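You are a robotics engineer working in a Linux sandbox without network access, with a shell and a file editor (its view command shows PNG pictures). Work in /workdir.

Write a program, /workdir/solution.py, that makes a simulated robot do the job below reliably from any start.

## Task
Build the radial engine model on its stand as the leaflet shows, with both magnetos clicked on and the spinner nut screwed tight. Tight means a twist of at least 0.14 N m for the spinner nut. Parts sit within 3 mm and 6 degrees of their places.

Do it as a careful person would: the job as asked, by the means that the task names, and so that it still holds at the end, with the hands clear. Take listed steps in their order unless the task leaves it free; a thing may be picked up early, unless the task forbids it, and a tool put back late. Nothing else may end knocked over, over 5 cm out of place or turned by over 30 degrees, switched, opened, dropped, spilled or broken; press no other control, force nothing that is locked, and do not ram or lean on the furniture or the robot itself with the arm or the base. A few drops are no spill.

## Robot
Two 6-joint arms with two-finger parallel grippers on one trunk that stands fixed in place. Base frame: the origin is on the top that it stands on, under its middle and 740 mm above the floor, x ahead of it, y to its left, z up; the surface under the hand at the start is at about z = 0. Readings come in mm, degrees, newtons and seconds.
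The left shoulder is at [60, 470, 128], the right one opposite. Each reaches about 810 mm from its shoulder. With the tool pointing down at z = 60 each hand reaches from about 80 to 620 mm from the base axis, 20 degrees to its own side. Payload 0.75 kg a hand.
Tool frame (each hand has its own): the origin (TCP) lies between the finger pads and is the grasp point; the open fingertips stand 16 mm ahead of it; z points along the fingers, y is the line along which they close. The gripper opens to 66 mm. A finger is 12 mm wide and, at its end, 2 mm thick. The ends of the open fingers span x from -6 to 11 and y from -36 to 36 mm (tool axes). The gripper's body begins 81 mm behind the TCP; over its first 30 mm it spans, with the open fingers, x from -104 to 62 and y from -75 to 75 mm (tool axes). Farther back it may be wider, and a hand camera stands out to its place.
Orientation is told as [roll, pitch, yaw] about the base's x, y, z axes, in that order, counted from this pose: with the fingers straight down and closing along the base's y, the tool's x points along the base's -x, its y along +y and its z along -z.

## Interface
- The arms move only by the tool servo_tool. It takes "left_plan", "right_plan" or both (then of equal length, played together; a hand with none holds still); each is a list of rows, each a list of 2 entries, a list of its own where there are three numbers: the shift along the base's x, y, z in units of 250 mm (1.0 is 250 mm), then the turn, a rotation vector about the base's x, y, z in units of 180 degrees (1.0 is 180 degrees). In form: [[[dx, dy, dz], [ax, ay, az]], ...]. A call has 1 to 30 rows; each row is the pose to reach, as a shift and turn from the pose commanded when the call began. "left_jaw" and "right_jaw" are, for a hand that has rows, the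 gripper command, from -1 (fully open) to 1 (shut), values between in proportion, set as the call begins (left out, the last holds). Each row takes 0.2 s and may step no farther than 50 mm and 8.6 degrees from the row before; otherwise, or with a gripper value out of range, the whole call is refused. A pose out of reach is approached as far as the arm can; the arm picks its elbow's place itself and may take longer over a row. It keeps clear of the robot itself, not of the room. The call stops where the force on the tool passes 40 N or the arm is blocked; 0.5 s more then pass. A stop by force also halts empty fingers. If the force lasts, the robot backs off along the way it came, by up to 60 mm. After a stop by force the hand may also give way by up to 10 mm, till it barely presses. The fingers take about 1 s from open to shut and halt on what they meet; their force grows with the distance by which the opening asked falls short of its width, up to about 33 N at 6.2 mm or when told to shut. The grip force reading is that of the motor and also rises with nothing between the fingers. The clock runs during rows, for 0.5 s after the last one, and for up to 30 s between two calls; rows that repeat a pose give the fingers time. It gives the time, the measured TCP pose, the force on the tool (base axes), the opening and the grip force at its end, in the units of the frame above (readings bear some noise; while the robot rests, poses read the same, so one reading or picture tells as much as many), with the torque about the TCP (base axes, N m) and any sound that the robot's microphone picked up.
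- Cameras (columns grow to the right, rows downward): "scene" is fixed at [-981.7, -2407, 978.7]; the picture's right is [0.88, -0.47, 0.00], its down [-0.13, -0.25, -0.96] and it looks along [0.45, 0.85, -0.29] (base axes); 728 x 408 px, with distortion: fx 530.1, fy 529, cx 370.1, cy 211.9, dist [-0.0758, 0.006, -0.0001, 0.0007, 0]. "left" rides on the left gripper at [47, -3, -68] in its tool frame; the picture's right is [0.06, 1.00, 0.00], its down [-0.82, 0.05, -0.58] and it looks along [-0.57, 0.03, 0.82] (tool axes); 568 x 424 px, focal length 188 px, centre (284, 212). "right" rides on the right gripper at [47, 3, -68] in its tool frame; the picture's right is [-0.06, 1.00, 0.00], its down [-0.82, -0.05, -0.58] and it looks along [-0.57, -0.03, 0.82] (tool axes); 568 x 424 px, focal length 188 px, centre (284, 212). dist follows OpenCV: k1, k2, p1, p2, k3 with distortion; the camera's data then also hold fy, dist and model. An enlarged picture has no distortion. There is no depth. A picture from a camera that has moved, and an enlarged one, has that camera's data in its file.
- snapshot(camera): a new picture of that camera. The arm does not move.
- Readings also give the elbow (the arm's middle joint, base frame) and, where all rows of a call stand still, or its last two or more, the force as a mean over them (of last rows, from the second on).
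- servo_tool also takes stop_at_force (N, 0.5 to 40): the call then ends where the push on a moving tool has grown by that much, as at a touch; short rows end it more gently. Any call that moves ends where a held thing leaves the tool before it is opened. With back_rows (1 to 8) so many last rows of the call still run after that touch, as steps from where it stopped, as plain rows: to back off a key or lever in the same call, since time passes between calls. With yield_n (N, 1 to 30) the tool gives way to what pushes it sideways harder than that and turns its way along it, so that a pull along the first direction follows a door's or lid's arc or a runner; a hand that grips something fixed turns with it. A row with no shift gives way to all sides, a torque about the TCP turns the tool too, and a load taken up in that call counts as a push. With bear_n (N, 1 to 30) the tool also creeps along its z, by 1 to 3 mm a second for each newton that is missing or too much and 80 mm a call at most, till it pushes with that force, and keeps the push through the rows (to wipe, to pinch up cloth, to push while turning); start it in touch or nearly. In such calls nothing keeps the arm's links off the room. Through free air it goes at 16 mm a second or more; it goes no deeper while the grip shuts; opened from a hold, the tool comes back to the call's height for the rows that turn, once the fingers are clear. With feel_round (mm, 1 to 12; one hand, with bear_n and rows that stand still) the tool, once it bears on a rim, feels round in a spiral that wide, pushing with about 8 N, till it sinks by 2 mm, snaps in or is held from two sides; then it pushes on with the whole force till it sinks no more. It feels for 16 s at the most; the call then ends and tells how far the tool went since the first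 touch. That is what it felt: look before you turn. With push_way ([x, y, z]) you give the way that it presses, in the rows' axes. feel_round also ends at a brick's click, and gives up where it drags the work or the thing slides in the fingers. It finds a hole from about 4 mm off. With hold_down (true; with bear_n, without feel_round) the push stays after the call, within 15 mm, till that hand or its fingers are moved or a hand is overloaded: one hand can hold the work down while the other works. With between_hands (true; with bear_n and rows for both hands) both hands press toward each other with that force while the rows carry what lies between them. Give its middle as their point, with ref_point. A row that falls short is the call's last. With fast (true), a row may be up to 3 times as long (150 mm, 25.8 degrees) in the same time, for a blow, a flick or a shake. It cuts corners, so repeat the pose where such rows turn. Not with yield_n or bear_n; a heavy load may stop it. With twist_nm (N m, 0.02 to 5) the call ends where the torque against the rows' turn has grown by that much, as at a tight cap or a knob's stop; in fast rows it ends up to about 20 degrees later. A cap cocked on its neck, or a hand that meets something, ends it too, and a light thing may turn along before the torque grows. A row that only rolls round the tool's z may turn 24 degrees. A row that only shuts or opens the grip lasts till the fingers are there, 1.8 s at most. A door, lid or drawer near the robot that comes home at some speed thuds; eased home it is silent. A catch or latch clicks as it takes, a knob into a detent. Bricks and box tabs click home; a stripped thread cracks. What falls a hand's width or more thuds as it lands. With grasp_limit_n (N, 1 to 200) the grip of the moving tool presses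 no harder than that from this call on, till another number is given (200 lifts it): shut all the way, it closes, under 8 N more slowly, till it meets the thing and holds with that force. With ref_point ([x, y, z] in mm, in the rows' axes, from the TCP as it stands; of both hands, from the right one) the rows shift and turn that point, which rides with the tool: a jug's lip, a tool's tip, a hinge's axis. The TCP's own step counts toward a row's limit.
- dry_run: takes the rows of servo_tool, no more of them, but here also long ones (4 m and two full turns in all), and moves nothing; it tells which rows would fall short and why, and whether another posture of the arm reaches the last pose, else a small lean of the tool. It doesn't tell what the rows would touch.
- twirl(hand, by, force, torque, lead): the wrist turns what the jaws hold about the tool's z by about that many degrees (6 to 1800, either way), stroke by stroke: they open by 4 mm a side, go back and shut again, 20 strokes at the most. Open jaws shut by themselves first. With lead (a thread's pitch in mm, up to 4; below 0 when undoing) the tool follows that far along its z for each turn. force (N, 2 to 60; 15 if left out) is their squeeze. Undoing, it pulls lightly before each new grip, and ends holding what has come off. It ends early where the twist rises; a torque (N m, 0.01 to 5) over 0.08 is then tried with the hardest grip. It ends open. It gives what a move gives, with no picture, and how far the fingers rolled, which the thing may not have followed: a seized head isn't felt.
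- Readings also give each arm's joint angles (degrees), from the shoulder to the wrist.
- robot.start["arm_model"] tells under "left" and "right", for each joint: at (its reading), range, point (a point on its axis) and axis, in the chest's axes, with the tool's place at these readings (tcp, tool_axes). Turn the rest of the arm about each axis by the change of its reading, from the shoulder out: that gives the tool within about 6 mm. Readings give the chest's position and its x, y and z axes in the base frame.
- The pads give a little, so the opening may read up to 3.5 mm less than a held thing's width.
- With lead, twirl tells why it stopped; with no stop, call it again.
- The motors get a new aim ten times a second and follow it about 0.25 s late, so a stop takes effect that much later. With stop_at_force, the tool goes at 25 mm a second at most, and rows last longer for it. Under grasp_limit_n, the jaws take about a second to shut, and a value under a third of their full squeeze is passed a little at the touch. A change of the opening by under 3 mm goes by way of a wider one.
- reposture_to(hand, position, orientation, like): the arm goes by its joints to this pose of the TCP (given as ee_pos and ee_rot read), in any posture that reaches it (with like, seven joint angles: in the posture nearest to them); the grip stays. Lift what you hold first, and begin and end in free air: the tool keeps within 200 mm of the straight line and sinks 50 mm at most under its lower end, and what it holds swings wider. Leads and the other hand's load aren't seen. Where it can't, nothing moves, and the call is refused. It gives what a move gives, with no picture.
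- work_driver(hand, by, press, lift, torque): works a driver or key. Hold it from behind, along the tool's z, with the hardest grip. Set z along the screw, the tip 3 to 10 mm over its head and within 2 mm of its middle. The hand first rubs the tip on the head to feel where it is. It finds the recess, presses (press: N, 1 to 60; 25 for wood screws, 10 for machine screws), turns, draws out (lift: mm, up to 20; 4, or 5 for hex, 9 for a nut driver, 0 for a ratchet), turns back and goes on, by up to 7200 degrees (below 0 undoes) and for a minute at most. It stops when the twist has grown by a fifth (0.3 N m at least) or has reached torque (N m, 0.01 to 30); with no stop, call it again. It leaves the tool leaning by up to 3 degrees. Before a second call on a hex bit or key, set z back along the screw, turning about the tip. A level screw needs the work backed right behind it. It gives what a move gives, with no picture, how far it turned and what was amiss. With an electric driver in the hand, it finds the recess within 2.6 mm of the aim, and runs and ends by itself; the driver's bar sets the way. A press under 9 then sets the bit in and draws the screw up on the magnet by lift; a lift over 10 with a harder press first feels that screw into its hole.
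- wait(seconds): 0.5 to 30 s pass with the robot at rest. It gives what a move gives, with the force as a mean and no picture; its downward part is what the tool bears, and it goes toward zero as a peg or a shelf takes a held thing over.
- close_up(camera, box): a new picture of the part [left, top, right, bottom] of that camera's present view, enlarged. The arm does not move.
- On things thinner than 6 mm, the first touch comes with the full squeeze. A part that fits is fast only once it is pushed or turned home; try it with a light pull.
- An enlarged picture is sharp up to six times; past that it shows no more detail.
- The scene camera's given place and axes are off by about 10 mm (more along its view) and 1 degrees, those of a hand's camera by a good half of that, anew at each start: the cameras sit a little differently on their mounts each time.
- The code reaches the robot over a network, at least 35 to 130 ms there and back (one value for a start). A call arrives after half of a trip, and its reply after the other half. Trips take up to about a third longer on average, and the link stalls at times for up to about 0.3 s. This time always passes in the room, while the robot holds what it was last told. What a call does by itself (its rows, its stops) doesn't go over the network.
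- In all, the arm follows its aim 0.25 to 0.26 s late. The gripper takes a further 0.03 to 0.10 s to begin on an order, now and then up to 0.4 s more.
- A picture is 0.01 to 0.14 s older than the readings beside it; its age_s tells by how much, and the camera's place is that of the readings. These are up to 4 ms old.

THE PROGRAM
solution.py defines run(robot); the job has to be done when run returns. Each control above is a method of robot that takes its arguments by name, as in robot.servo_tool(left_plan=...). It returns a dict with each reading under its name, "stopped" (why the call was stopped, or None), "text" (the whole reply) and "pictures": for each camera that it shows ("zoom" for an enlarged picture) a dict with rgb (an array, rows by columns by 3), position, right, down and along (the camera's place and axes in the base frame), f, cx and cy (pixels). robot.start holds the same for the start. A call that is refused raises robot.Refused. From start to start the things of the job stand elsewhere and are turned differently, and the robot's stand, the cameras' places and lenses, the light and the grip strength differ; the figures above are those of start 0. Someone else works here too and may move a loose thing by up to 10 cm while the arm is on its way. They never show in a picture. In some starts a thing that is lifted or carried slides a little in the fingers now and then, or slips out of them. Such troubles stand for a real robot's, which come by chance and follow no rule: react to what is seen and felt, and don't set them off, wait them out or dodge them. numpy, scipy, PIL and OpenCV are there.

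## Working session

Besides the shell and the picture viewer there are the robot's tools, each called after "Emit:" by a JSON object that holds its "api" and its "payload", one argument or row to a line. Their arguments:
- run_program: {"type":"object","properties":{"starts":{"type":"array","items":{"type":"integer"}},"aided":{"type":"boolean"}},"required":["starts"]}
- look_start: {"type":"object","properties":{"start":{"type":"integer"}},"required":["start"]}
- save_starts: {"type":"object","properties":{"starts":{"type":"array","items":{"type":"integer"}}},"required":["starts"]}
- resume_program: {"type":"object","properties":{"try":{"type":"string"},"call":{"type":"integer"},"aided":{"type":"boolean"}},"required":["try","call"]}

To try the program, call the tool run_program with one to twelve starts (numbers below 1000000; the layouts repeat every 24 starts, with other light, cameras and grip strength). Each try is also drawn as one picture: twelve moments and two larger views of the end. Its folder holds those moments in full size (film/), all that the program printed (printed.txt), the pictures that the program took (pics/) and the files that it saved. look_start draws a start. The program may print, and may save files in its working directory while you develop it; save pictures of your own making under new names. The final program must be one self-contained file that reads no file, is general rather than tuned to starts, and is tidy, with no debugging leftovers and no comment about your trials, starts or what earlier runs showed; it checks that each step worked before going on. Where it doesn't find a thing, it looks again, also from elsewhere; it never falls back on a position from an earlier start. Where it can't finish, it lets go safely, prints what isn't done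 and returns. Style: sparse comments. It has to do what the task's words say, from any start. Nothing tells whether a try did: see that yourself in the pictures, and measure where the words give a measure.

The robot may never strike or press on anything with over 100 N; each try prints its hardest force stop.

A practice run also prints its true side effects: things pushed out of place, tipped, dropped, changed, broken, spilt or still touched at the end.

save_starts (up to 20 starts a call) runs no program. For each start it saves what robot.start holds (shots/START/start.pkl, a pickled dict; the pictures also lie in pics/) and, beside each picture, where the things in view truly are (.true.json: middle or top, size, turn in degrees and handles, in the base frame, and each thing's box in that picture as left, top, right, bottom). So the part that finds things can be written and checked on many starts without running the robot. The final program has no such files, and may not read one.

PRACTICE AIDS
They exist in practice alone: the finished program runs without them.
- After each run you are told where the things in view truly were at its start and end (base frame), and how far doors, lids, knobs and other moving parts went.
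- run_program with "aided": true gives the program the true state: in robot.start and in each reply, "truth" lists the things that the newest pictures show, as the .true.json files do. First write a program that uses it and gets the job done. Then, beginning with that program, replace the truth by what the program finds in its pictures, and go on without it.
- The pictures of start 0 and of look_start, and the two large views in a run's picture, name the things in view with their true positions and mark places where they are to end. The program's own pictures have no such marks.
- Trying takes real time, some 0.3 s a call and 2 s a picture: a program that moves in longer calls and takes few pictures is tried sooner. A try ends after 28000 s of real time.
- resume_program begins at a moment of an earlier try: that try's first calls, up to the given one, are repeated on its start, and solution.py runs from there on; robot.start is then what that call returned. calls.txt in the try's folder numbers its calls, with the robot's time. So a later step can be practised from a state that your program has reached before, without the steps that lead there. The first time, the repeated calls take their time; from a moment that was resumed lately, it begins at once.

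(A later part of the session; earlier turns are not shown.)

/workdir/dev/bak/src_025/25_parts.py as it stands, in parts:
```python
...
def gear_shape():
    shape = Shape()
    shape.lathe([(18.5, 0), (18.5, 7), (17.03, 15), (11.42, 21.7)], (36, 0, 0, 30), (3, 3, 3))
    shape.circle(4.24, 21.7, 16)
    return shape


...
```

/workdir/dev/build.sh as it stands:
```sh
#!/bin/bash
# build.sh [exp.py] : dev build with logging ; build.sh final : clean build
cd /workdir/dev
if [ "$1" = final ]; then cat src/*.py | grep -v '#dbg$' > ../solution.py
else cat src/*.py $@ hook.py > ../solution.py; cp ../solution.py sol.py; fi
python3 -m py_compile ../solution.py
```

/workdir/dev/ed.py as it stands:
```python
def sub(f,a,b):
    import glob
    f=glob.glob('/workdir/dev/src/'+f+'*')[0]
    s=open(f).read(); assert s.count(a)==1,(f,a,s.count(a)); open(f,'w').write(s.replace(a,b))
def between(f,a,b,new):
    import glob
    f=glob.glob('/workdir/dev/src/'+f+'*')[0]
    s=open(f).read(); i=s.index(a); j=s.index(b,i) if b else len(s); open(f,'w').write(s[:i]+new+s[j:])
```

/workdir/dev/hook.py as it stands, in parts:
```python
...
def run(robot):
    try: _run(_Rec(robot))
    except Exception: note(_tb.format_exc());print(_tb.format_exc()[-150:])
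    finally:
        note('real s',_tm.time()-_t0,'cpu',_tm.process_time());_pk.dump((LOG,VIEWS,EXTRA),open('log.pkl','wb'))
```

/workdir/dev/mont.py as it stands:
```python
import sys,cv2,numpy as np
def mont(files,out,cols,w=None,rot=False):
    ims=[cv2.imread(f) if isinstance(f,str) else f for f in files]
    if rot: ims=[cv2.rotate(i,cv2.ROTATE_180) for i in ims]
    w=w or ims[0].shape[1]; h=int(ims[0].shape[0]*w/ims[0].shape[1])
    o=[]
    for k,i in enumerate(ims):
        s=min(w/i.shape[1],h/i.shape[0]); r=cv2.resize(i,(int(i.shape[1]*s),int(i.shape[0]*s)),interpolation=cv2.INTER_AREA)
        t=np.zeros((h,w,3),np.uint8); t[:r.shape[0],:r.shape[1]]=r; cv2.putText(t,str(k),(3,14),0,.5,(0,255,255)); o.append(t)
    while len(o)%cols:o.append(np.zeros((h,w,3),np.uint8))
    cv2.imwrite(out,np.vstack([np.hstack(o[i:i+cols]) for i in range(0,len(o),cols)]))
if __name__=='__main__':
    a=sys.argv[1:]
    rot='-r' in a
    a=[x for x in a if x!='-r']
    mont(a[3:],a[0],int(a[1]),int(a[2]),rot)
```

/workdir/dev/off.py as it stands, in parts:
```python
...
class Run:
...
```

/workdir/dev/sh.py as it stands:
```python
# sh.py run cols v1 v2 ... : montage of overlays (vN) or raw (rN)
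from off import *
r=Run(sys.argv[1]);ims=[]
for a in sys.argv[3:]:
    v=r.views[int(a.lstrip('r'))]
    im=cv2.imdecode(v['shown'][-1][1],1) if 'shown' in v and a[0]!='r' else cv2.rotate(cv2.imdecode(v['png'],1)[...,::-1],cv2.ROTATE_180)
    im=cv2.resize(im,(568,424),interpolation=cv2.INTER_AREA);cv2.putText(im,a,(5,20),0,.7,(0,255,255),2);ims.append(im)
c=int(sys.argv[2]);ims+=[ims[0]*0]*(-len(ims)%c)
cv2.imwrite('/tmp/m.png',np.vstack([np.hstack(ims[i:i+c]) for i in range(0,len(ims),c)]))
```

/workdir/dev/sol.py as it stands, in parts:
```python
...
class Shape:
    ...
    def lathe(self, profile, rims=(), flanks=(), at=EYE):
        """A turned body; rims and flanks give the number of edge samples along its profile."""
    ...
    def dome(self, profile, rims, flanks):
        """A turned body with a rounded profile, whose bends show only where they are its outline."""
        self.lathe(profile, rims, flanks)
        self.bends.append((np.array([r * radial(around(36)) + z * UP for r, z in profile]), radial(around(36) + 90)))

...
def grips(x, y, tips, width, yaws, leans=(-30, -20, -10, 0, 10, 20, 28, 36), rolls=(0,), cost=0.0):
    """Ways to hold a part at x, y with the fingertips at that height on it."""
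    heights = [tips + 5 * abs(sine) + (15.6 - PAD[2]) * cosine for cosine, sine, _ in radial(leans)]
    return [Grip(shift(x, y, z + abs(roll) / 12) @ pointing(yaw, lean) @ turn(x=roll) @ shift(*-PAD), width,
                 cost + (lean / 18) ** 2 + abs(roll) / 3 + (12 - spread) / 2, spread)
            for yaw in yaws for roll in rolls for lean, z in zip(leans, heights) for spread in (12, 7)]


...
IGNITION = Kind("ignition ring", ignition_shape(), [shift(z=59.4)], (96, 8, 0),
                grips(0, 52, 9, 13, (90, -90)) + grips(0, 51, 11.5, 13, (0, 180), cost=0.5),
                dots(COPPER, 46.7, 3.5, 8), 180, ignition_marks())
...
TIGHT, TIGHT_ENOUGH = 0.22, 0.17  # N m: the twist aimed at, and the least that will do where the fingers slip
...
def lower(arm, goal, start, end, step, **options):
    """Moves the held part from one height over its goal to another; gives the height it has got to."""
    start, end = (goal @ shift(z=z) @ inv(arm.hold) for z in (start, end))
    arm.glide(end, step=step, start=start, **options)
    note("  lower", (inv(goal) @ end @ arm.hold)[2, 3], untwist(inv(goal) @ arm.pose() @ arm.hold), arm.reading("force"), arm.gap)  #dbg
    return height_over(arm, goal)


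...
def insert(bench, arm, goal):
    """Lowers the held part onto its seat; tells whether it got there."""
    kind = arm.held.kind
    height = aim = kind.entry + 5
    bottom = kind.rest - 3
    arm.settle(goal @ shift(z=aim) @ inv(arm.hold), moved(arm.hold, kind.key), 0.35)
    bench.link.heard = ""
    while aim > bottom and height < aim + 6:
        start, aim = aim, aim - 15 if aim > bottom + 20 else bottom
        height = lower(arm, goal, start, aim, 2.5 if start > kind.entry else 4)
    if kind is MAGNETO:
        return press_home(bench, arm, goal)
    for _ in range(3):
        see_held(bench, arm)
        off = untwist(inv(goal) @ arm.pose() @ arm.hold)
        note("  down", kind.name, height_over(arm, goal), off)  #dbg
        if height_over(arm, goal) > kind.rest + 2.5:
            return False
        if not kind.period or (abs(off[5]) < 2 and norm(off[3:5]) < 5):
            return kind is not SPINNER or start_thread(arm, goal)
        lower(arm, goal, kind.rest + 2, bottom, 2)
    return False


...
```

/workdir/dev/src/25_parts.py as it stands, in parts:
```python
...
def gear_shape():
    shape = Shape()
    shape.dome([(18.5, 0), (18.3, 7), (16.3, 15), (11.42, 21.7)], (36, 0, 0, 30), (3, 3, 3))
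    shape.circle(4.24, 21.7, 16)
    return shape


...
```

View /tmp/m.png

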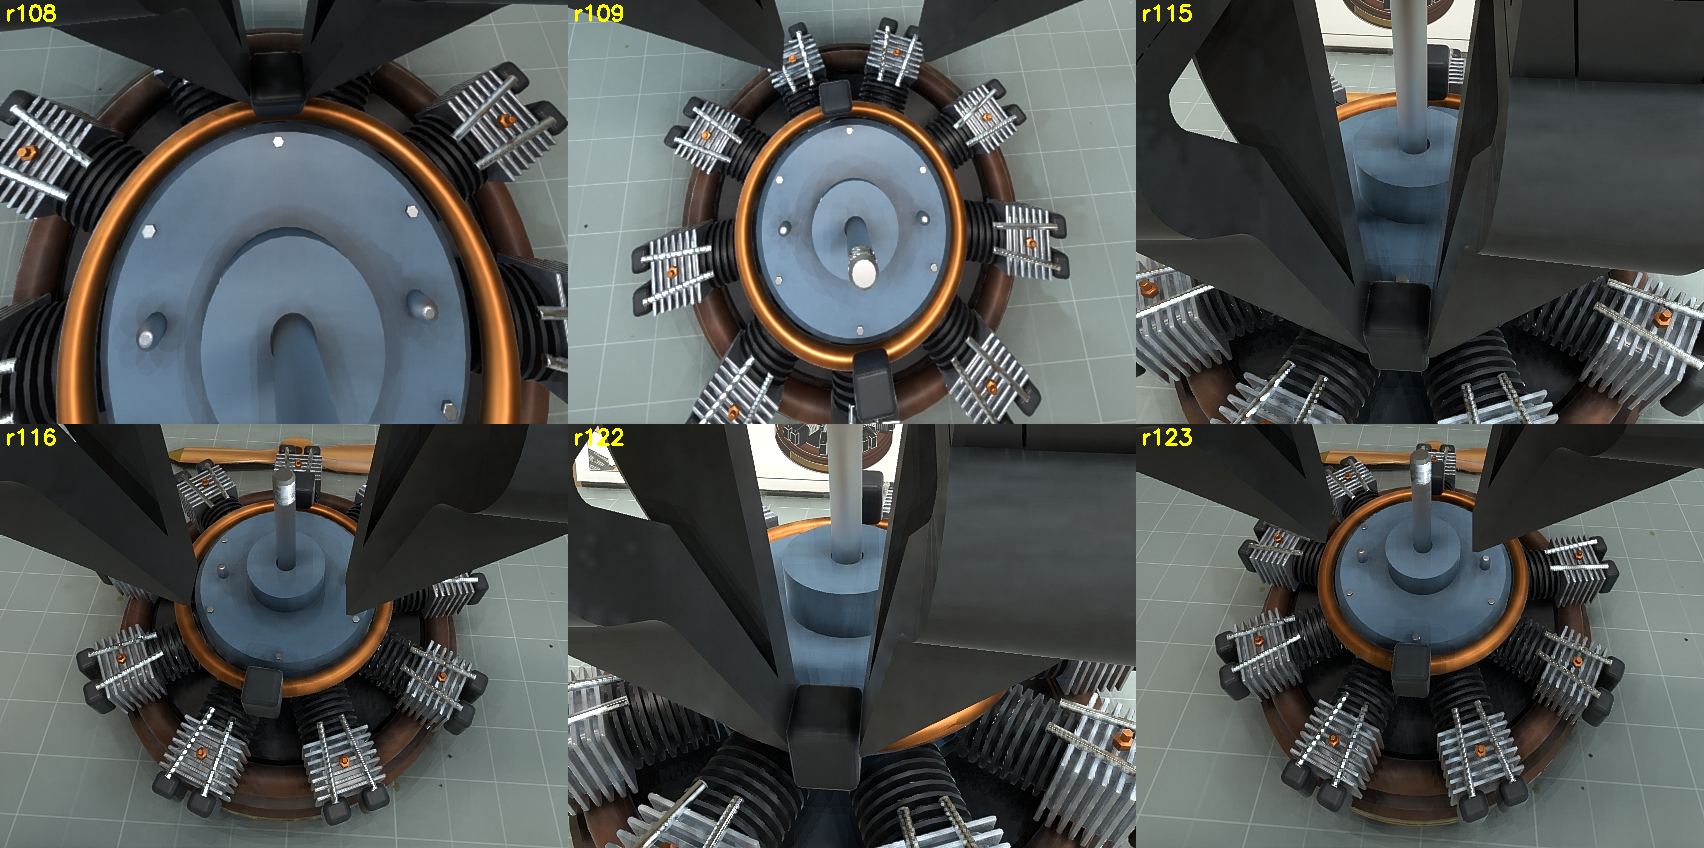

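```bash
cd /workdir/dev; cat > /tmp/e.py <<'EOF'
from ed import *
sub('25','shape.dome([(18.5, 0), (18.3, 7), (16.3, 15)','shape.lathe([(18.5, 0), (18.5, 7), (17.03, 15)')
sub('27','grips(0, 52, 9, 13, (90, -90))','grips(0, 52, 10.5, 13, (90, -90))')
sub('80','''        if not kind.period or (abs(off[5]) < 2 and norm(off[3:5]) < 5):
''','''        if not kind.period or (abs(off[5]) < 2 and norm(off[3:5]) < 5):
            if kind is IGNITION:  # so that the opening fingers do not sink onto its tube
                lower(arm, goal, bottom, 0, 3, lead=0)
''')
EOF
PYTHONPATH=. python3 /tmp/e.py; sed -i "s/note('real s',_tm.time()-_t0,'cpu',_tm.process_time())/note('real s',_tm.time()-_t0,'cpu',_tm.process_time(),'rss',__import__('resource').getrusage(0).ru_maxrss>>10)/" hook.py; ./build.sh; cat > sumr.sh <<'EOF'
#!/bin/bash
for d in /workdir/runs/$1*; do echo "== $(basename $d) picks $(grep -c PICK $d/notes.txt) lowers $(grep -c '  down' $d/notes.txt)"; grep -E 'TROUBLE|  >|REFUSED|TIGHT|relay|real s|Error|closer' $d/notes.txt | grep -v dry_run | grep -v "None heard: snap" | cut -c1-${2:-170}; done
EOF
chmod +x sumr.sh; ./sumr.sh 025_start39; (for i in $(seq 1 200); do free -m | awk 'NR==2{print $3}'; sleep 20; done > /tmp/mem.log 2>&1 &)
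```

```text
== 025_start39 picks 21 lowers 23
[c309 v86 t780] PICK cylinder 12.13 left 11.23 [607.49 291.81] relay
[c402 v109 t1008] TROUBLE the ignition ring does not sit right
[c427 v116 t1066] TROUBLE the ignition ring does not sit right
[c728 v174 t1794] TIGHT [0.08 0.07 0.09 0.07 0.06 0.08] [0.02 0.02 0.03 0.   0.04 0.01 0.03 0.08 0.24 0.32] 1890
[c733 v175 t1804] real s 2541.77 cpu 159.26
```

Emit:
{"api": "run_program", "payload": {
  "starts": [25,31,32,6,33,22,34,36]
}}

```text
start 25: the program ran to its end; ended at 1456 s after 740 calls; force stops 0; side effects: none; picture: runs/026_start25/film.png
truly, at the start (base frame, mm): engine stand middle [322.0, 81.0, 69.0], turned -177.0 degrees; exhaust ring middle [430.0, -130.0, 6.0], turned -90.0 degrees; engine cylinder middle [110.0, 277.0, 15.0], turned 62.0 degrees; engine cylinder middle [348.0, 227.0, 15.0], turned -158.0 degrees; engine cylinder middle [469.0, 241.0, 15.0], turned 0.0 degrees; engine cylinder middle [123.0, 196.0, 15.0], turned 3.0 degrees; engine cylinder middle [567.0, 328.0, 15.0], turned 12.0 degrees; engine cylinder middle [208.0, 368.0, 15.0], turned 29.0 degrees; engine cylinder middle [131.0, 115.0, 15.0], turned 28.0 degrees; engine cylinder middle [424.0, 432.0, 15.0], turned -91.0 degrees; engine cylinder middle [318.0, 365.0, 15.0], turned 98.0 degrees; front crankcase middle [143.0, -67.0, 15.0], turned 26.0 degrees; ignition ring middle [247.0, -253.0, 10.0], turned -79.0 degrees; gear housing middle [254.0, 256.0, 11.0], turned 126.0 degrees; brass spacer middle [572.0, -279.0, 6.0], turned 88.0 degrees; wooden propeller middle [500.0, 90.0, 7.0], turned -89.0 degrees
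truly, at the end (base frame, mm): engine stand middle [374.0, 109.0, 69.0], turned -175.0 degrees; exhaust ring middle [375.0, 109.0, 28.0], turned 17.0 degrees; engine cylinder middle [340.0, 61.0, 49.0], turned -125.0 degrees; engine cylinder middle [318.0, 94.0, 49.0], turned -165.0 degrees; engine cylinder middle [423.0, 142.0, 49.0], turned 34.0 degrees; engine cylinder middle [391.0, 166.0, 49.0], turned 74.0 degrees; engine cylinder middle [350.0, 163.0, 49.0], turned 114.0 degrees; engine cylinder middle [416.0, 67.0, 49.0], turned -45.0 degrees; engine cylinder middle [433.0, 103.0, 49.0], turned -5.0 degrees; engine cylinder middle [322.0, 135.0, 49.0], turned 154.0 degrees; engine cylinder middle [379.0, 51.0, 49.0], turned -85.0 degrees; front crankcase middle [375.0, 109.0, 67.0], turned 5.0 degrees; ignition ring middle [375.0, 108.0, 70.0], turned -175.0 degrees; gear housing middle [375.0, 109.0, 93.0], turned 130.0 degrees; brass spacer middle [375.0, 109.0, 110.0], turned 132.0 degrees; wooden propeller middle [375.0, 109.0, 123.0], turned 5.0 degrees

start 31: the program ran to its end; ended at 1125 s after 649 calls; force stops 0; side effects: tb cowl0 was pushed out of place; picture: runs/026_start31/film.png
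truly, at the start (base frame, mm): engine stand middle [352.0, 90.0, 69.0], turned -93.0 degrees; exhaust ring middle [427.0, -151.0, 6.0], turned -94.0 degrees; engine cylinder middle [270.0, 225.0, 15.0], turned -21.0 degrees; engine cylinder middle [47.0, 208.0, 15.0], turned 41.0 degrees; engine cylinder middle [320.0, 350.0, 15.0], turned -133.0 degrees; engine cylinder middle [140.0, 69.0, 15.0], turned 45.0 degrees; engine cylinder middle [489.0, 391.0, 15.0], turned 16.0 degrees; engine cylinder middle [288.0, 485.0, 15.0], turned 86.0 degrees; engine cylinder middle [163.0, 213.0, 15.0], turned 179.0 degrees; engine cylinder middle [443.0, 510.0, 15.0], turned -98.0 degrees; engine cylinder middle [439.0, 291.0, 15.0], turned -22.0 degrees; front crankcase middle [252.0, -66.0, 15.0], turned 91.0 degrees; ignition ring middle [105.0, -127.0, 10.0], turned 107.0 degrees; gear housing middle [354.0, 266.0, 11.0], turned 21.0 degrees; brass spacer middle [222.0, -327.0, 6.0], turned 50.0 degrees; wooden propeller middle [478.0, 70.0, 7.0], turned -88.0 degrees
truly, at the end (base frame, mm): engine stand middle [356.0, 93.0, 69.0], turned -94.0 degrees; exhaust ring middle [356.0, 94.0, 28.0], turned -49.0 degrees; engine cylinder middle [329.0, 146.0, 49.0], turned 117.0 degrees; engine cylinder middle [362.0, 34.0, 49.0], turned -84.0 degrees; engine cylinder middle [415.0, 89.0, 49.0], turned -4.0 degrees; engine cylinder middle [299.0, 77.0, 49.0], turned -164.0 degrees; engine cylinder middle [302.0, 117.0, 49.0], turned 156.0 degrees; engine cylinder middle [323.0, 44.0, 49.0], turned -124.0 degrees; engine cylinder middle [398.0, 53.0, 49.0], turned -43.0 degrees; front crankcase middle [356.0, 94.0, 67.0], turned 86.0 degrees; ignition ring middle [356.0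, 92.0, 70.0], turned 86.0 degrees; gear housing middle [356.0, 93.0, 93.0], turned 2.0 degrees; wooden propeller middle [288.0, -514.0, 7.0], turned -169.0 degrees; magneto middle [354.0, 65.0, 79.0], turned -90.0 degrees; magneto middle [358.0, 122.0, 79.0], turned 60.0 degrees; spinner nut middle [191.0, 400.0, 15.0], turned 140.0 degrees
Stopped: no propeller was found. Not done: mounting the propeller, mounting the spinner nut, tightening the spinner nut.

start 32: the program ran to its end; ended at 1401 s after 691 calls; force stops 0; side effects: none; picture: runs/026_start32/film.png
truly, at the start (base frame, mm): engine stand middle [327.0, 184.0, 69.0], turned -89.0 degrees; exhaust ring middle [423.0, -16.0, 6.0], turned -93.0 degrees; engine cylinder middle [120.0, 224.0, 15.0], turned -29.0 degrees; engine cylinder middle [365.0, 602.0, 15.0], turned 85.0 degrees; engine cylinder middle [158.0, 313.0, 15.0], turned 29.0 degrees; engine cylinder middle [455.0, 577.0, 15.0], turned 84.0 degrees; engine cylinder middle [482.0, 367.0, 15.0], turned 118.0 degrees; engine cylinder middle [222.0, 569.0, 15.0], turned 72.0 degrees; engine cylinder middle [204.0, 391.0, 15.0], turned 15.0 degrees; engine cylinder middle [345.0, 339.0, 15.0], turned -142.0 degrees; engine cylinder middle [415.0, 496.0, 15.0], turned -24.0 degrees; front crankcase middle [104.0, 111.0, 15.0], turned 70.0 degrees; ignition ring middle [135.0, -49.0, 10.0], turned -176.0 degrees; gear housing middle [315.0, 522.0, 11.0], turned 2.0 degrees; brass spacer middle [390.0, -220.0, 6.0], turned -165.0 degrees; wooden propeller middle [465.0, 209.0, 7.0], turned -83.0 degrees
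truly, at the end (base frame, mm): engine stand middle [327.0, 185.0, 69.0], turned -89.0 degrees; exhaust ring middle [327.0, 184.0, 28.0], turned -82.0 degrees; engine cylinder middle [271.0, 204.0, 49.0], turned 162.0 degrees; engine cylinder middle [338.0, 127.0, 49.0], turned -79.0 degrees; engine cylinder middle [298.0, 133.0, 49.0], turned -118.0 degrees; engine cylinder middle [336.0, 243.0, 49.0], turned 81.0 degrees; engine cylinder middle [386.0, 185.0, 49.0], turned 0.0 degrees; engine cylinder middle [272.0, 163.0, 49.0], turned -158.0 degrees; engine cylinder middle [372.0, 223.0, 49.0], turned 40.0 degrees; engine cylinder middle [372.0, 147.0, 49.0], turned -40.0 degrees; engine cylinder middle [296.0, 235.0, 49.0], turned 121.0 degrees; front crankcase middle [327.0, 184.0, 67.0], turned 91.0 degrees; ignition ring middle [328.0, 184.0, 70.0], turned -89.0 degrees; gear housing middle [327.0, 185.0, 93.0], turned -58.0 degrees; wooden propeller middle [327.0, 184.0, 123.0], turned -89.0 degrees; magneto middle [327.0, 213.0, 79.0], turned -15.0 degrees

start 6: the program ran to its end; ended at 1273 s after 639 calls; force stops 0; side effects: none; picture: runs/026_start6/film.png
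truly, at the start (base frame, mm): engine stand middle [280.0, 30.0, 69.0], turned -90.0 degrees; exhaust ring middle [380.0, -180.0, 6.0], turned -90.0 degrees; engine cylinder middle [218.0, 179.0, 15.0], turned 176.0 degrees; engine cylinder middle [158.0, -20.0, 15.0], turned -95.0 degrees; engine cylinder middle [126.0, 291.0, 15.0], turned -3.0 degrees; engine cylinder middle [51.0, 98.0, 15.0], turned 102.0 degrees; engine cylinder middle [265.0, 270.0, 15.0], turned -84.0 degrees; engine cylinder middle [422.0, 344.0, 15.0], turned 175.0 degrees; engine cylinder middle [335.0, 158.0, 15.0], turned 165.0 degrees; engine cylinder middle [549.0, 322.0, 15.0], turned 65.0 degrees; engine cylinder middle [419.0, 239.0, 15.0], turned 19.0 degrees; front crankcase middle [229.0, -141.0, 15.0], turned -84.0 degrees; ignition ring middle [145.0, -265.0, 10.0], turned -91.0 degrees; gear housing middle [219.0, 378.0, 11.0], turned 147.0 degrees; brass spacer middle [369.0, -294.0, 6.0], turned 15.0 degrees; wooden propeller middle [435.0, 88.0, 7.0], turned -90.0 degrees
truly, at the end (base frame, mm): engine stand middle [279.0, 32.0, 69.0], turned -89.0 degrees; exhaust ring middle [279.0, 33.0, 28.0], turned -65.0 degrees; engine cylinder middle [251.0, -19.0, 49.0], turned -120.0 degrees; engine cylinder middle [224.0, 52.0, 49.0], turned 160.0 degrees; engine cylinder middle [290.0, 90.0, 49.0], turned 79.0 degrees; engine cylinder middle [339.0, 32.0, 49.0], turned 0.0 degrees; engine cylinder middle [250.0, 83.0, 49.0], turned 120.0 degrees; engine cylinder middle [290.0, -26.0, 49.0], turned -80.0 degrees; engine cylinder middle [325.0, -6.0, 49.0], turned -40.0 degrees; engine cylinder middle [225.0, 12.0, 49.0], turned -160.0 degrees; engine cylinder middle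 [324.0, 70.0, 49.0], turned 40.0 degrees; front crankcase middle [280.0, 32.0, 67.0], turned -89.0 degrees; ignition ring middle [280.0, 33.0, 70.0], turned -89.0 degrees; gear housing middle [280.0, 33.0, 93.0], turned 117.0 degrees; brass spacer middle [280.0, 33.0, 110.0], turned 50.0 degrees; wooden propeller middle [280.0, 32.0, 123.0], turned -90.0 degrees

start 33: the program ran to its end; ended at 966 s after 559 calls; force stops 0; side effects: none; picture: runs/026_start33/film.png
truly, at the start (base frame, mm): engine stand middle [333.0, 96.0, 69.0], turned -89.0 degrees; exhaust ring middle [378.0, -119.0, 6.0], turned -92.0 degrees; engine cylinder middle [301.0, 236.0, 15.0], turned 5.0 degrees; engine cylinder middle [416.0, 373.0, 15.0], turned 100.0 degrees; engine cylinder middle [219.0, 345.0, 15.0], turned 11.0 degrees; engine cylinder middle [74.0, 221.0, 15.0], turned 42.0 degrees; engine cylinder middle [156.0, 139.0, 15.0], turned -25.0 degrees; engine cylinder middle [110.0, 332.0, 15.0], turned -35.0 degrees; engine cylinder middle [427.0, 282.0, 15.0], turned 13.0 degrees; engine cylinder middle [546.0, 365.0, 15.0], turned 161.0 degrees; engine cylinder middle [520.0, 433.0, 15.0], turned -162.0 degrees; front crankcase middle [154.0, -34.0, 15.0], turned -30.0 degrees; ignition ring middle [136.0, -233.0, 10.0], turned 64.0 degrees; gear housing middle [257.0, 415.0, 11.0], turned -124.0 degrees; brass spacer middle [436.0, -290.0, 6.0], turned 103.0 degrees; wooden propeller middle [492.0, 130.0, 7.0], turned -96.0 degrees
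truly, at the end (base frame, mm): engine stand middle [275.0, 55.0, 69.0], turned -88.0 degrees; exhaust ring middle [276.0, 55.0, 28.0], turned -60.0 degrees; engine cylinder middle [319.0, 94.0, 49.0], turned 42.0 degrees; engine cylinder middle [244.0, 105.0, 49.0], turned 122.0 degrees; engine cylinder middle [220.0, 33.0, 49.0], turned -157.0 degrees; engine cylinder middle [288.0, -2.0, 49.0], turned -78.0 degrees; engine cylinder middle [284.0, 113.0, 49.0], turned 82.0 degrees; engine cylinder middle [248.0, 3.0, 49.0], turned -118.0 degrees; engine cylinder middle [219.0, 74.0, 49.0], turned 162.0 degrees; engine cylinder middle [322.0, 19.0, 49.0], turned -39.0 degrees; engine cylinder middle [334.0, 57.0, 49.0], turned 2.0 degrees; front crankcase middle [275.0, 55.0, 67.0], turned -88.0 degrees; ignition ring middle [276.0, 54.0, 70.0], turned 91.0 degrees; gear housing middle [257.0, 415.0, 11.0], turned -124.0 degrees; brass spacer middle [436.0, -290.0, 6.0], turned 103.0 degrees; wooden propeller middle [492.0, 130.0, 7.0], turned -96.0 degrees
Stopped: no ignition ring was found. Not done: mounting the ignition ring, mounting the magneto, mounting the gear housing, mounting the brass spacer, mounting the propeller, mounting the spinner nut, tightening the spinner nut.

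start 22: the program ran to its end; ended at 1513 s after 765 calls; force stops 0; side effects: none; picture: runs/026_start22/film.png
truly, at the start (base frame, mm): engine stand middle [222.0, 60.0, 69.0], turned -8.0 degrees; exhaust ring middle [412.0, -224.0, 6.0], turned -102.0 degrees; engine cylinder middle [254.0, 215.0, 15.0], turned 163.0 degrees; engine cylinder middle [416.0, 489.0, 15.0], turned -112.0 degrees; engine cylinder middle [123.0, 317.0, 15.0], turned -4.0 degrees; engine cylinder middle [400.0, 23.0, 15.0], turned 103.0 degrees; engine cylinder middle [253.0, 416.0, 15.0], turned -118.0 degrees; engine cylinder middle [509.0, 403.0, 15.0], turned 53.0 degrees; engine cylinder middle [459.0, 165.0, 15.0], turned 3.0 degrees; engine cylinder middle [379.0, 371.0, 15.0], turned -20.0 degrees; engine cylinder middle [467.0, 276.0, 15.0], turned 108.0 degrees; front crankcase middle [208.0, -114.0, 15.0], turned -63.0 degrees; ignition ring middle [180.0, -312.0, 10.0], turned 123.0 degrees; gear housing middle [374.0, 261.0, 11.0], turned 128.0 degrees; brass spacer middle [557.0, -265.0, 6.0], turned -144.0 degrees; wooden propeller middle [474.0, 21.0, 7.0], turned -102.0 degrees
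truly, at the end (base frame, mm): engine stand middle [222.0, 61.0, 69.0], turned -7.0 degrees; exhaust ring middle [222.0, 62.0, 28.0], turned -56.0 degrees; engine cylinder middle [230.0, 119.0, 49.0], turned 82.0 degrees; engine cylinder middle [266.0, 101.0, 49.0], turned 42.0 degrees; engine cylinder middle [195.0, 9.0, 49.0], turned -117.0 degrees; engine cylinder middle [281.0, 63.0, 49.0], turned 3.0 degrees; engine cylinder middle [269.0, 25.0, 49.0], turned -37.0 degrees; engine cylinder middle [166.0, 79.0, 49.0], turned 163.0 degrees; engine cylinder middle [235.0, 4.0, 49.0], turned -78.0 degrees; engine cylinder middle [190.0, 111.0, 49.0], turned 122.0 degrees; engine cylinder middle [167.0, 39.0, 49.0], turned -158.0 degrees; front crankcase middle [222.0, 61.0, 67.0], turned -9.0 degrees; ignition ring middle [222.0, 62.0, 70.0], turned -7.0 degrees; gear housing middle [222.0, 61.0, 93.0], turned 109.0 degrees; brass spacer middle [222.0, 61.0, 110.0], turned -94.0 degrees; wooden propeller middle [222.0, 61.0, 123.0], turned -8.0 degrees

start 34: the program ran to its end; ended at 1720 s after 856 calls; force stops 0; side effects: none; picture: runs/026_start34/film.png
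truly, at the start (base frame, mm): engine stand middle [333.0, 63.0, 69.0], turned -89.0 degrees; exhaust ring middle [392.0, -155.0, 6.0], turned -92.0 degrees; engine cylinder middle [274.0, 208.0, 15.0], turned -16.0 degrees; engine cylinder middle [269.0, 285.0, 15.0], turned 13.0 degrees; engine cylinder middle [69.0, 258.0, 15.0], turned 19.0 degrees; engine cylinder middle [171.0, 267.0, 15.0], turned 65.0 degrees; engine cylinder middle [371.0, 328.0, 15.0], turned 33.0 degrees; engine cylinder middle [247.0, 365.0, 15.0], turned -99.0 degrees; engine cylinder middle [375.0, 453.0, 15.0], turned -24.0 degrees; engine cylinder middle [448.0, 268.0, 15.0], turned -101.0 degrees; engine cylinder middle [561.0, 351.0, 15.0], turned 61.0 degrees; front crankcase middle [126.0, 24.0, 15.0], turned -34.0 degrees; ignition ring middle [170.0, -214.0, 10.0], turned 96.0 degrees; gear housing middle [293.0, 462.0, 11.0], turned -48.0 degrees; brass spacer middle [542.0, -183.0, 6.0], turned 1.0 degrees; wooden propeller middle [489.0, 71.0, 7.0], turned -80.0 degrees
truly, at the end (base frame, mm): engine stand middle [332.0, 65.0, 69.0], turned -89.0 degrees; exhaust ring middle [332.0, 66.0, 28.0], turned -76.0 degrees; engine cylinder middle [343.0, 8.0, 49.0], turned -80.0 degrees; engine cylinder middle [342.0, 123.0, 49.0], turned 80.0 degrees; engine cylinder middle [304.0, 14.0, 49.0], turned -120.0 degrees; engine cylinder middle [392.0, 66.0, 49.0], turned 1.0 degrees; engine cylinder middle [378.0, 28.0, 49.0], turned -40.0 degrees; engine cylinder middle [278.0, 44.0, 49.0], turned -159.0 degrees; engine cylinder middle [277.0, 84.0, 49.0], turned 161.0 degrees; engine cylinder middle [377.0, 104.0, 49.0], turned 40.0 degrees; engine cylinder middle [302.0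, 116.0, 49.0], turned 121.0 degrees; front crankcase middle [333.0, 66.0, 67.0], turned -89.0 degrees; ignition ring middle [333.0, 66.0, 70.0], turned -89.0 degrees; gear housing middle [332.0, 65.0, 93.0], turned -106.0 degrees; wooden propeller middle [333.0, 65.0, 123.0], turned -91.0 degrees; magneto middle [333.0, 37.0, 79.0], turned -133.0 degrees

start 36: the program ran to its end; ended at 1340 s after 773 calls; force stops 2, the hardest at 40 N; side effects: none; picture: runs/026_start36/film.png
truly, at the start (base frame, mm): engine stand middle [318.0, 25.0, 69.0], turned -90.0 degrees; exhaust ring middle [430.0, -180.0, 6.0], turned -90.0 degrees; engine cylinder middle [384.0, 442.0, 15.0], turned -90.0 degrees; engine cylinder middle [327.0, 241.0, 15.0], turned 88.0 degrees; engine cylinder middle [115.0, 181.0, 15.0], turned -131.0 degrees; engine cylinder middle [100.0, 310.0, 15.0], turned -157.0 degrees; engine cylinder middle [178.0, 44.0, 15.0], turned -129.0 degrees; engine cylinder middle [451.0, 272.0, 15.0], turned -139.0 degrees; engine cylinder middle [397.0, 177.0, 15.0], turned 13.0 degrees; engine cylinder middle [550.0, 288.0, 15.0], turned -160.0 degrees; engine cylinder middle [471.0, 392.0, 15.0], turned 87.0 degrees; front crankcase middle [275.0, -151.0, 15.0], turned -88.0 degrees; ignition ring middle [259.0, -261.0, 10.0], turned -91.0 degrees; gear housing middle [215.0, 315.0, 11.0], turned 104.0 degrees; brass spacer middle [79.0, -188.0, 6.0], turned -134.0 degrees; wooden propeller middle [483.0, 46.0, 7.0], turned -83.0 degrees
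truly, at the end (base frame, mm): engine stand middle [204.0, 86.0, 69.0], turned -79.0 degrees; exhaust ring middle [204.0, 87.0, 28.0], turned -53.0 degrees; engine cylinder middle [185.0, 30.0, 49.0], turned -109.0 degrees; engine cylinder middle [262.0, 97.0, 49.0], turned 10.0 degrees; engine cylinder middle [203.0, 145.0, 49.0], turned 90.0 degrees; engine cylinder middle [165.0, 130.0, 49.0], turned 132.0 degrees; engine cylinder middle [146.0, 96.0, 49.0], turned 171.0 degrees; engine cylinder middle [255.0, 57.0, 49.0], turned -30.0 degrees; engine cylinder middle [153.0, 56.0, 49.0], turned -149.0 degrees; engine cylinder middle [225.0, 31.0, 49.0], turned -69.0 degrees; front crankcase middle [204.0, 86.0, 67.0], turned -80.0 degrees; ignition ring middle [205.0, 86.0, 70.0], turned 101.0 degrees; gear housing middle [204.0, 86.0, 93.0], turned 98.0 degrees; wooden propeller middle [204.0, 86.0, 123.0], turned -128.0 degrees; magneto middle [199.0, 115.0, 79.0], turned -174.0 degrees; magneto middle [209.0, 57.0, 79.0], turned -78.0 degrees
Stopped: the stand is not to be seen. Not done: mounting the spinner nut, tightening the spinner nut.
```

```bash
cd /workdir/dev; sort -n /tmp/mem.log | tail -1; ./sumr.sh 026 150
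```

```text
2334
== 026_start22 picks 23 lowers 20
[c161 v45 t279] TROUBLE the cylinder is not in the fingers
[c235 v66 t421] TROUBLE the cylinder does not sit right
[c318 v87 t606] TROUBLE the cylinder does not sit right
[c365 v101 t691] TROUBLE the cylinder does not sit right
[c425 v117 t793] TROUBLE the cylinder does not sit right
[c760 v173 t1504] TIGHT [0.05 0.07 0.07 0.08 0.09 0.07] [0.06 0.08 0.05 0.03 0.06 0.04 0.14 0.19 0.21 0.31] 1860
[c765 v174 t1513] real s 1334.13 cpu 102.67 rss 323
== 026_start25 picks 21 lowers 20
[c11 v3 t14] TROUBLE the stand is not where it was seen
[c105 v29 t132]   closer [(0.48, array([569., 328.]))]
[c319 v89 t585] TROUBLE the cylinder does not sit right
[c368 v103 t681] PICK cylinder 10.63 left 10.00 [349.23 226.51] relay
[c571 v152 t1106] TROUBLE the propeller is not in the fingers
[c735 v171 t1448] TIGHT [0.09 0.03 0.1  0.07 0.07 0.08] [0.05 0.03 0.03 0.02 0.04 0.03 0.06 0.14 0.22 0.26] 1866
[c740 v172 t1456] real s 1358.01 cpu 116.45 rss 359
== 026_start31 picks 18 lowers 20
[c245 v70 t466] TROUBLE the cylinder is not where it was
[c534 v150 t1024] TROUBLE the propeller is not in the fingers
[c649 v172 t1125] real s 1027.59 cpu 101.92 rss 365
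== 026_start32 picks 22 lowers 18
[c321 v89 t629] TROUBLE the cylinder does not sit right
[c443 v122 t861] PICK magneto 0.48 right 0.00 [ 500.81 -191.21] relay
[c503 v136 t984] PICK brass spacer 0.38 right 0.00 [ 388.17 -222.44] relay
[c686 v159 t1392] TIGHT [0.05 0.09 0.09 0.08 0.09 0.04] [ 0.04  0.04 -0.02  0.04 -0.02  0.01  0.06  0.11  0.24  0.52] 1872
[c691 v160 t1401] real s 1286.07 cpu 98.84 rss 323
== 026_start33 picks 15 lowers 15
[c9 v2 t11] TROUBLE the stand is not where it was seen
[c102 v28 t139]   closer [(0.65, array([ 139., -234.]))]
[c419 v114 t822] REFUSED servo_tool row 1 steps farther than a row can; nothing moved
[c419 v114 t822] TROUBLE servo_tool was refused: row 1 steps farther than a row can; nothing moved
[c437 v119 t859] TROUBLE the ignition ring does not sit right
[c445 v122 t880] TROUBLE the ignition ring is not where it was
[c559 v144 t966] real s 866.90 cpu 91.52 rss 354
== 026_start34 picks 22 lowers 30
[c95 v25 t118]   closer [(0.5, array([238., 364.]))]
[c105 v27 t145]   closer [(0.57, array([208., 491.]))]
[c225 v62 t412] TROUBLE the cylinder does not go onto its seat
[c344 v95 t649] TROUBLE the cylinder is not where it was
[c440 v121 t831] PICK cylinder 3.04 left 2.00 [604.55 362.47] relay
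[c448 v122 t852] TROUBLE the fingers did not get round the cylinder
[c448 v122 t852] PICK cylinder 3.57 left 2.31 [605.19 362.33] relay
[c851 v199 t1711] TIGHT [0.1  0.07 0.11 0.1  0.08 0.05] [0.01 0.03 0.02 0.06 0.02 0.06 0.06 0.1  0.22 0.26] 1872
[c856 v200 t1720] real s 1499.88 cpu 107.22 rss 364
== 026_start36 picks 21 lowers 25
[c90 v23 t122]   closer [(0.63, array([  82., -187.]))]
[c419 v119 t799] TROUBLE the front crankcase does not go onto its seat
[c645 v173 t1245] REFUSED servo_tool row 1 steps farther than a row can; nothing moved
[c645 v173 t1245] TROUBLE servo_tool was refused: row 1 steps farther than a row can; nothing moved
[c660 v177 t1272] TROUBLE the stand is not to be seen
[c666 v179 t1275] TROUBLE the stand is not to be seen
[c672 v181 t1278] TROUBLE the stand is not to be seen
[c678 v183 t1281] TROUBLE the stand is not to be seen
[c684 v185 t1284] TROUBLE the stand is not to be seen
[c690 v187 t1286] TROUBLE the stand is not to be seen
[c696 v189 t1289] TROUBLE the stand is not to be seen
[c702 v191 t1292] TROUBLE the stand is not to be seen
[c708 v193 t1295] TROUBLE the stand is not to be seen
[c709 v193 t1298]   > servo_tool stopped in row 3 (left hand): the force on the tool passed its limit at 40 N (the readings are from after the stop); 
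[c709 v193 t1298] TROUBLE the left hand was stopped on its way
[c715 v195 t1299] TROUBLE the stand is not to be seen
[c721 v197 t1302] TROUBLE the stand is not to be seen
[c727 v199 t1305] TROUBLE the stand is not to be seen
[c733 v201 t1308] TROUBLE the stand is not to be seen
[c739 v203 t1311] TROUBLE the stand is not to be seen
[c745 v205 t1313] TROUBLE the stand is not to be seen
[c751 v207 t1316] TROUBLE the stand is not to be seen
[c752 v207 t1319]   > servo_tool stopped in row 4 (left hand): the force on the tool passed its limit at 40 N (the readings are from after the stop); 
[c752 v207 t1319] TROUBLE the left hand was stopped on its way
[c758 v209 t1321] TROUBLE the stand is not to be seen
[c764 v211 t1323] TROUBLE the stand is not to be seen
[c770 v213 t1326] TROUBLE the stand is not to be seen
[c771 v213 t1330]   > servo_tool stopped in row 5 (left hand): the arm was blocked; the commanded pose is now the measured one stopped in row 5 (left 
[c771 v213 t1330] TROUBLE the left hand was stopped on its way
[c772 v213 t1336]   > servo_tool stopped in row 23 (left hand): the held thing left the tool; the commanded pose is now the measured one stopped in ro
[c772 v213 t1336] TROUBLE the left hand was stopped on its way
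[c772 v213 t1336] TROUBLE the spinner nut is not in the fingers
[c773 v213 t1340] real s 1309.91 cpu 123.67 rss 354
== 026_start6 picks 18 lowers 18
[c634 v149 t1262] TIGHT [0.06 0.08 0.06 0.05 0.09 0.08] [0.03 0.02 0.02 0.05 0.04 0.05 0.02 0.08 0.22 0.25] 1872
[c639 v150 t1272] real s 1236.62 cpu 100.38 rss 322
```

```bash
cd /workdir/dev; awk '/PICK propeller/{p=1} p' ../runs/026_start31/notes.txt | grep -v settle | cut -c1-150 | head -30; python3 sh.py 026_start31 3 147 148 149 150 r151 r152
```

```text
[c526 v149 t1005] PICK propeller 13.73 right 12.00 [481.56  70.73] 
[c529 v150 t1012]   lying propeller 0.77 [-0.94 -0.08 -0.11 -0.   -0.05 -0.35]
[c533 v150 t1022]   grasp [-1.08 -0.68 -0.8   0.03  0.04 -0.2 ] [ 0.19 -0.39  0.26 -0.09  0.05  0.06] 7.20 21.4
[c534 v150 t1024] TROUBLE the propeller is not in the fingers
[c545 v152 t1036] propeller []
[c596 v162 t1072] exhaust ring []
[c596 v162 t1072] cylinder []
[c596 v162 t1072] front crankcase []
[c596 v162 t1072] ignition ring []
[c596 v162 t1072] propeller []
[c596 v162 t1072] magneto []
[c596 v162 t1072] brass spacer []
[c596 v162 t1072] gear housing []
[c596 v162 t1072] spinner nut []
[c648 v172 t1117] exhaust ring []
[c648 v172 t1117] cylinder []
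[c648 v172 t1117] front crankcase []
[c648 v172 t1117] ignition ring []
[c648 v172 t1117] propeller [(0.07, array([ 412., -484.]))]
[c648 v172 t1117] magneto []
[c648 v172 t1117] brass spacer []
[c648 v172 t1117] gear housing []
[c648 v172 t1117] spinner nut []
[c649 v172 t1125] real s 1027.59 cpu 101.92 rss 365
```

View /tmp/m.png

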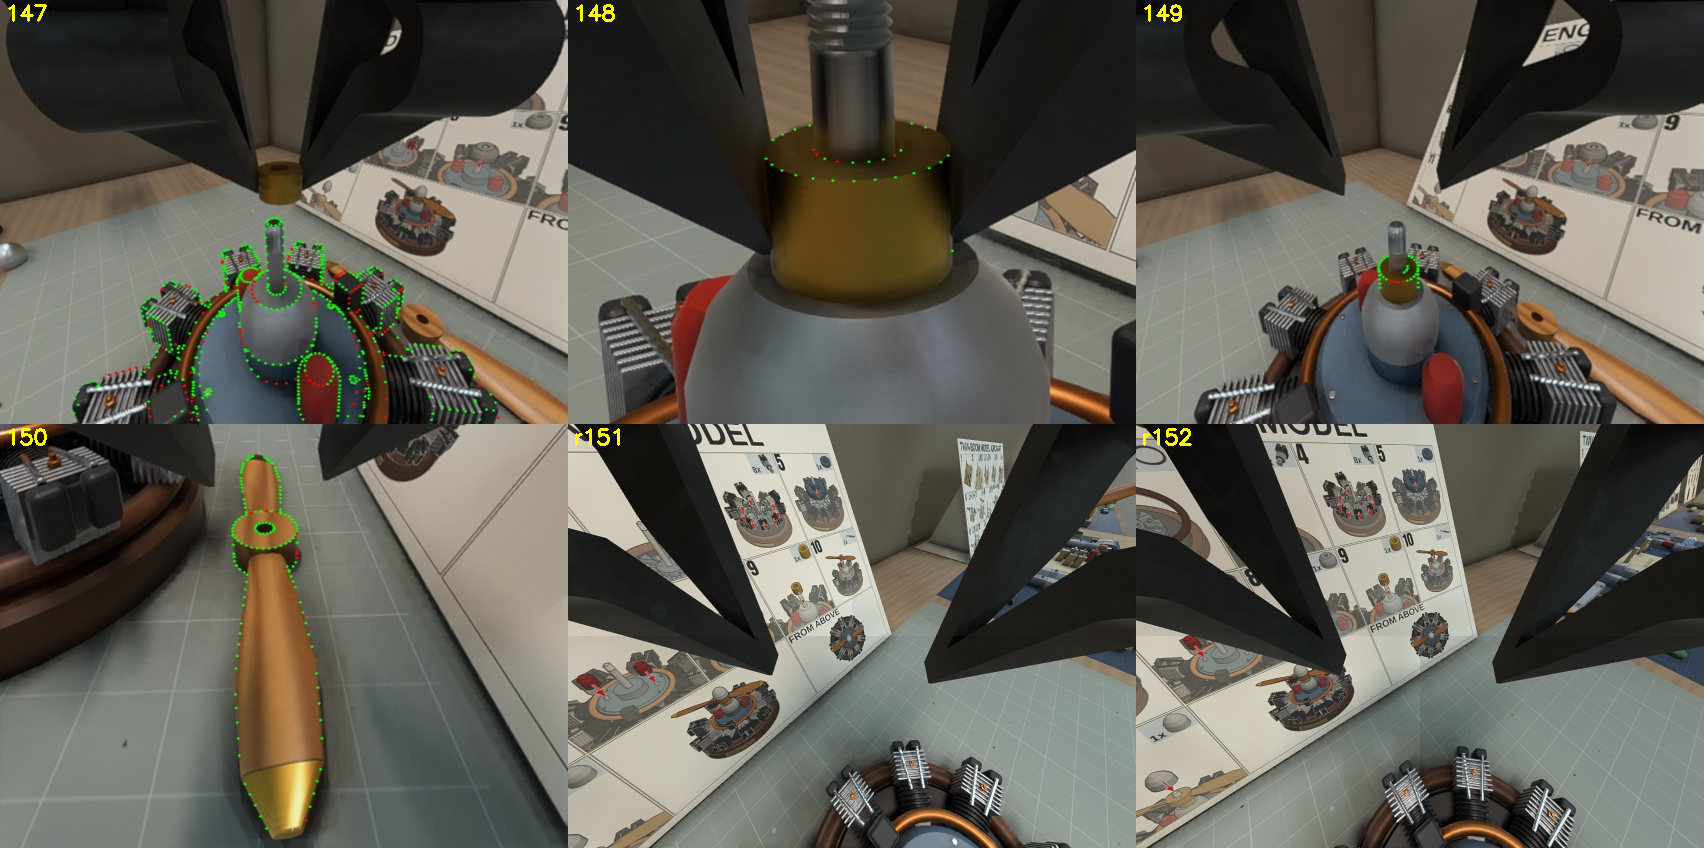

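View /workdir/runs/026_start31/film.png

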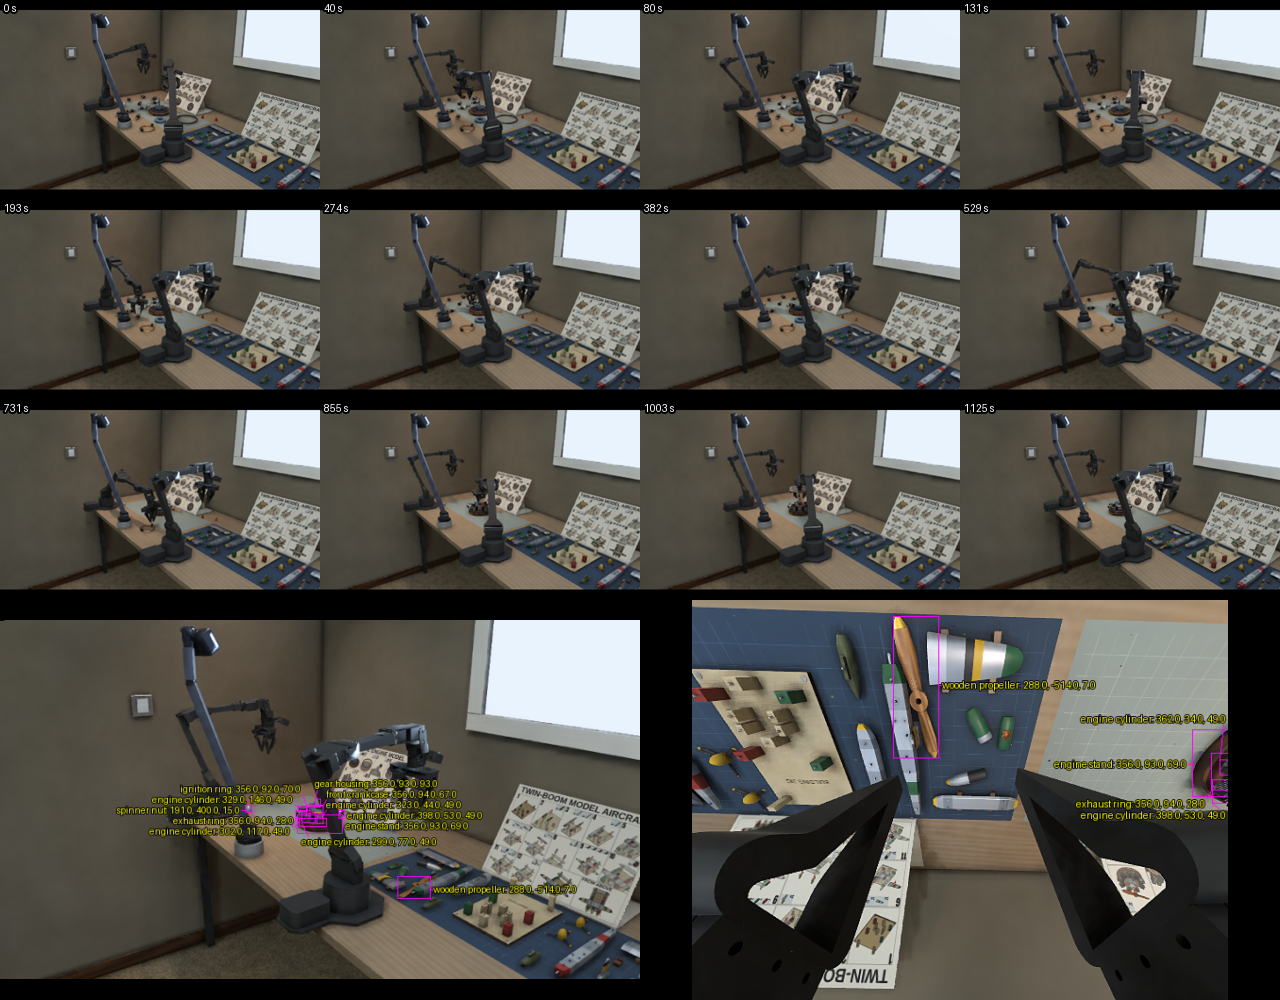

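```bash
cd /workdir/dev; grep -B4 -A7 "not in the fingers" <(grep -v settle ../runs/026_start25/notes.txt) | cut -c1-150;  grep -B4 -A5 "not in the fingers" <(grep -v settle ../runs/026_start22/notes.txt) | cut -c1-150; python3 - <<'EOF'
from off import *
r=Run('026_start31')
for i in range(531,600):
    n,k,o=r.log[i]
    if 'right_finger_gap' in o and 'right_plan' in k: print(i,n,k.get('right_jaw'),o['right_finger_gap'],o['right_ee_pos'],o.get('heard'),o['stopped'])
print([ (i,v['call']) for i,v in enumerate(r.views) if v['arm']=='right' and i>149])
EOF
```

```text
[c562 v151 t1080]   seated brass spacer 0.44 [ 0.05 -0.1  -0.03 -0.25  0.08 -0.01]
[c562 v151 t1080] PICK propeller 21.63 left 19.57 [501.02  88.99] 
[c565 v152 t1091]   lying propeller 0.74 [ 0.43 -0.47 -0.65 -0.01 -0.02 -0.06]
[c570 v152 t1104]   grasp [-1.21  0.7  -1.3  -0.13 -0.12  0.06] [-8.41 -3.49 -8.83  0.04 -1.02  0.24] 3.90 32.8
[c571 v152 t1106] TROUBLE the propeller is not in the fingers
[c582 v154 t1116] propeller [(0.78, array([461., 195.])), (0.16, array([548., 321.]))]
[c582 v154 t1116] PICK propeller 3.96 left 2.42 [461.3  194.71] 
[c584 v155 t1122]   lying propeller 0.79 [ 0.68 -1.42  0.08 -0.03 -0.05  0.04]
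[c588 v155 t1132]   grasp [-0.77  0.55 -0.64  0.15 -0.17  0.13] [-0.51  0.23  0.25 -0.1  -0.47 -0.3 ] 26.60 33.4
[c590 v156 t1134]   held propeller 26.60 0.75 [ 0.25  0.05  0.45  0.41 -0.   -0.04]
[c590 v156 t1134] DELIVER 0.33 [376.67 107.22 115.4 ]
[c593 v157 t1141]   held propeller 26.60 0.61 [ 0.23  0.02 -0.06  0.09 -0.   -0.13]
[c152 v44 t255]   seated cylinder 0.46 [ 0.11  0.23 -0.96 -0.1   0.02  0.08]
[c152 v44 t255] PICK cylinder 2.55 left 2.00 [459.44 168.66] 
[c156 v45 t267]   lying cylinder 0.50 [ 0.08 -0.4  -1.17  0.01 -0.06 -0.03]
[c160 v45 t277]   grasp [ 0.79  0.35 -0.25 -0.02  0.06 -0.06] [ 1.52 -0.22  1.53  0.07  0.36  0.14] 0.20 25.9
[c161 v45 t279] TROUBLE the cylinder is not in the fingers
[c161 v45 t279] PICK cylinder 2.56 left 2.00 [507.02 406.26] 
[c163 v46 t282]   lying cylinder 0.53 [-0.17 -0.41 -2.09  0.01 -0.05 -0.1 ]
[c167 v46 t291]   grasp [ 0.4  -0.44 -1.16  0.33 -0.22  0.25] [ 0.45 -0.22 -0.57  0.23 -0.13 -0.05] 25.80 33.3
[c169 v47 t293]   held cylinder 25.80 0.52 [-0.13  0.05 -1.42 -0.34 -2.09 -0.09]
[c169 v47 t293] DELIVER 0.66 [166.64  78.66  33.9 ]
531 servo_tool None 28.4 [477.4, 41.9, 37.4] None None
532 servo_tool None 28.4 [477.8, 42.0, 17.6] None None
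533 servo_tool 1.0 7.2 [477.5, 41.6, 16.0] None None
534 servo_tool None 7.2 [478.8, 13.1, 66.9] None None
535 servo_tool None 7.4 [304.3, -452.2, 250.6] None None
572 servo_tool -1.0 66.0 [523.2, -282.2, 234.6] None None
577 servo_tool -1.0 66.0 [401.1, -104.4, 235.3] None None
582 servo_tool -1.0 66.0 [171.1, -64.7, 239.5] None None
587 servo_tool -1.0 66.0 [142.4, -234.4, 242.0] None None
592 servo_tool -1.0 66.0 [329.1, -294.2, 240.1] None None
597 servo_tool None 66.0 [305.1, -451.6, 251.9] None None
[(150, 529), (158, 576), (159, 581), (160, 586), (161, 591), (162, 596), (168, 628), (169, 633), (170, 638), (171, 643), (172, 648)]
```

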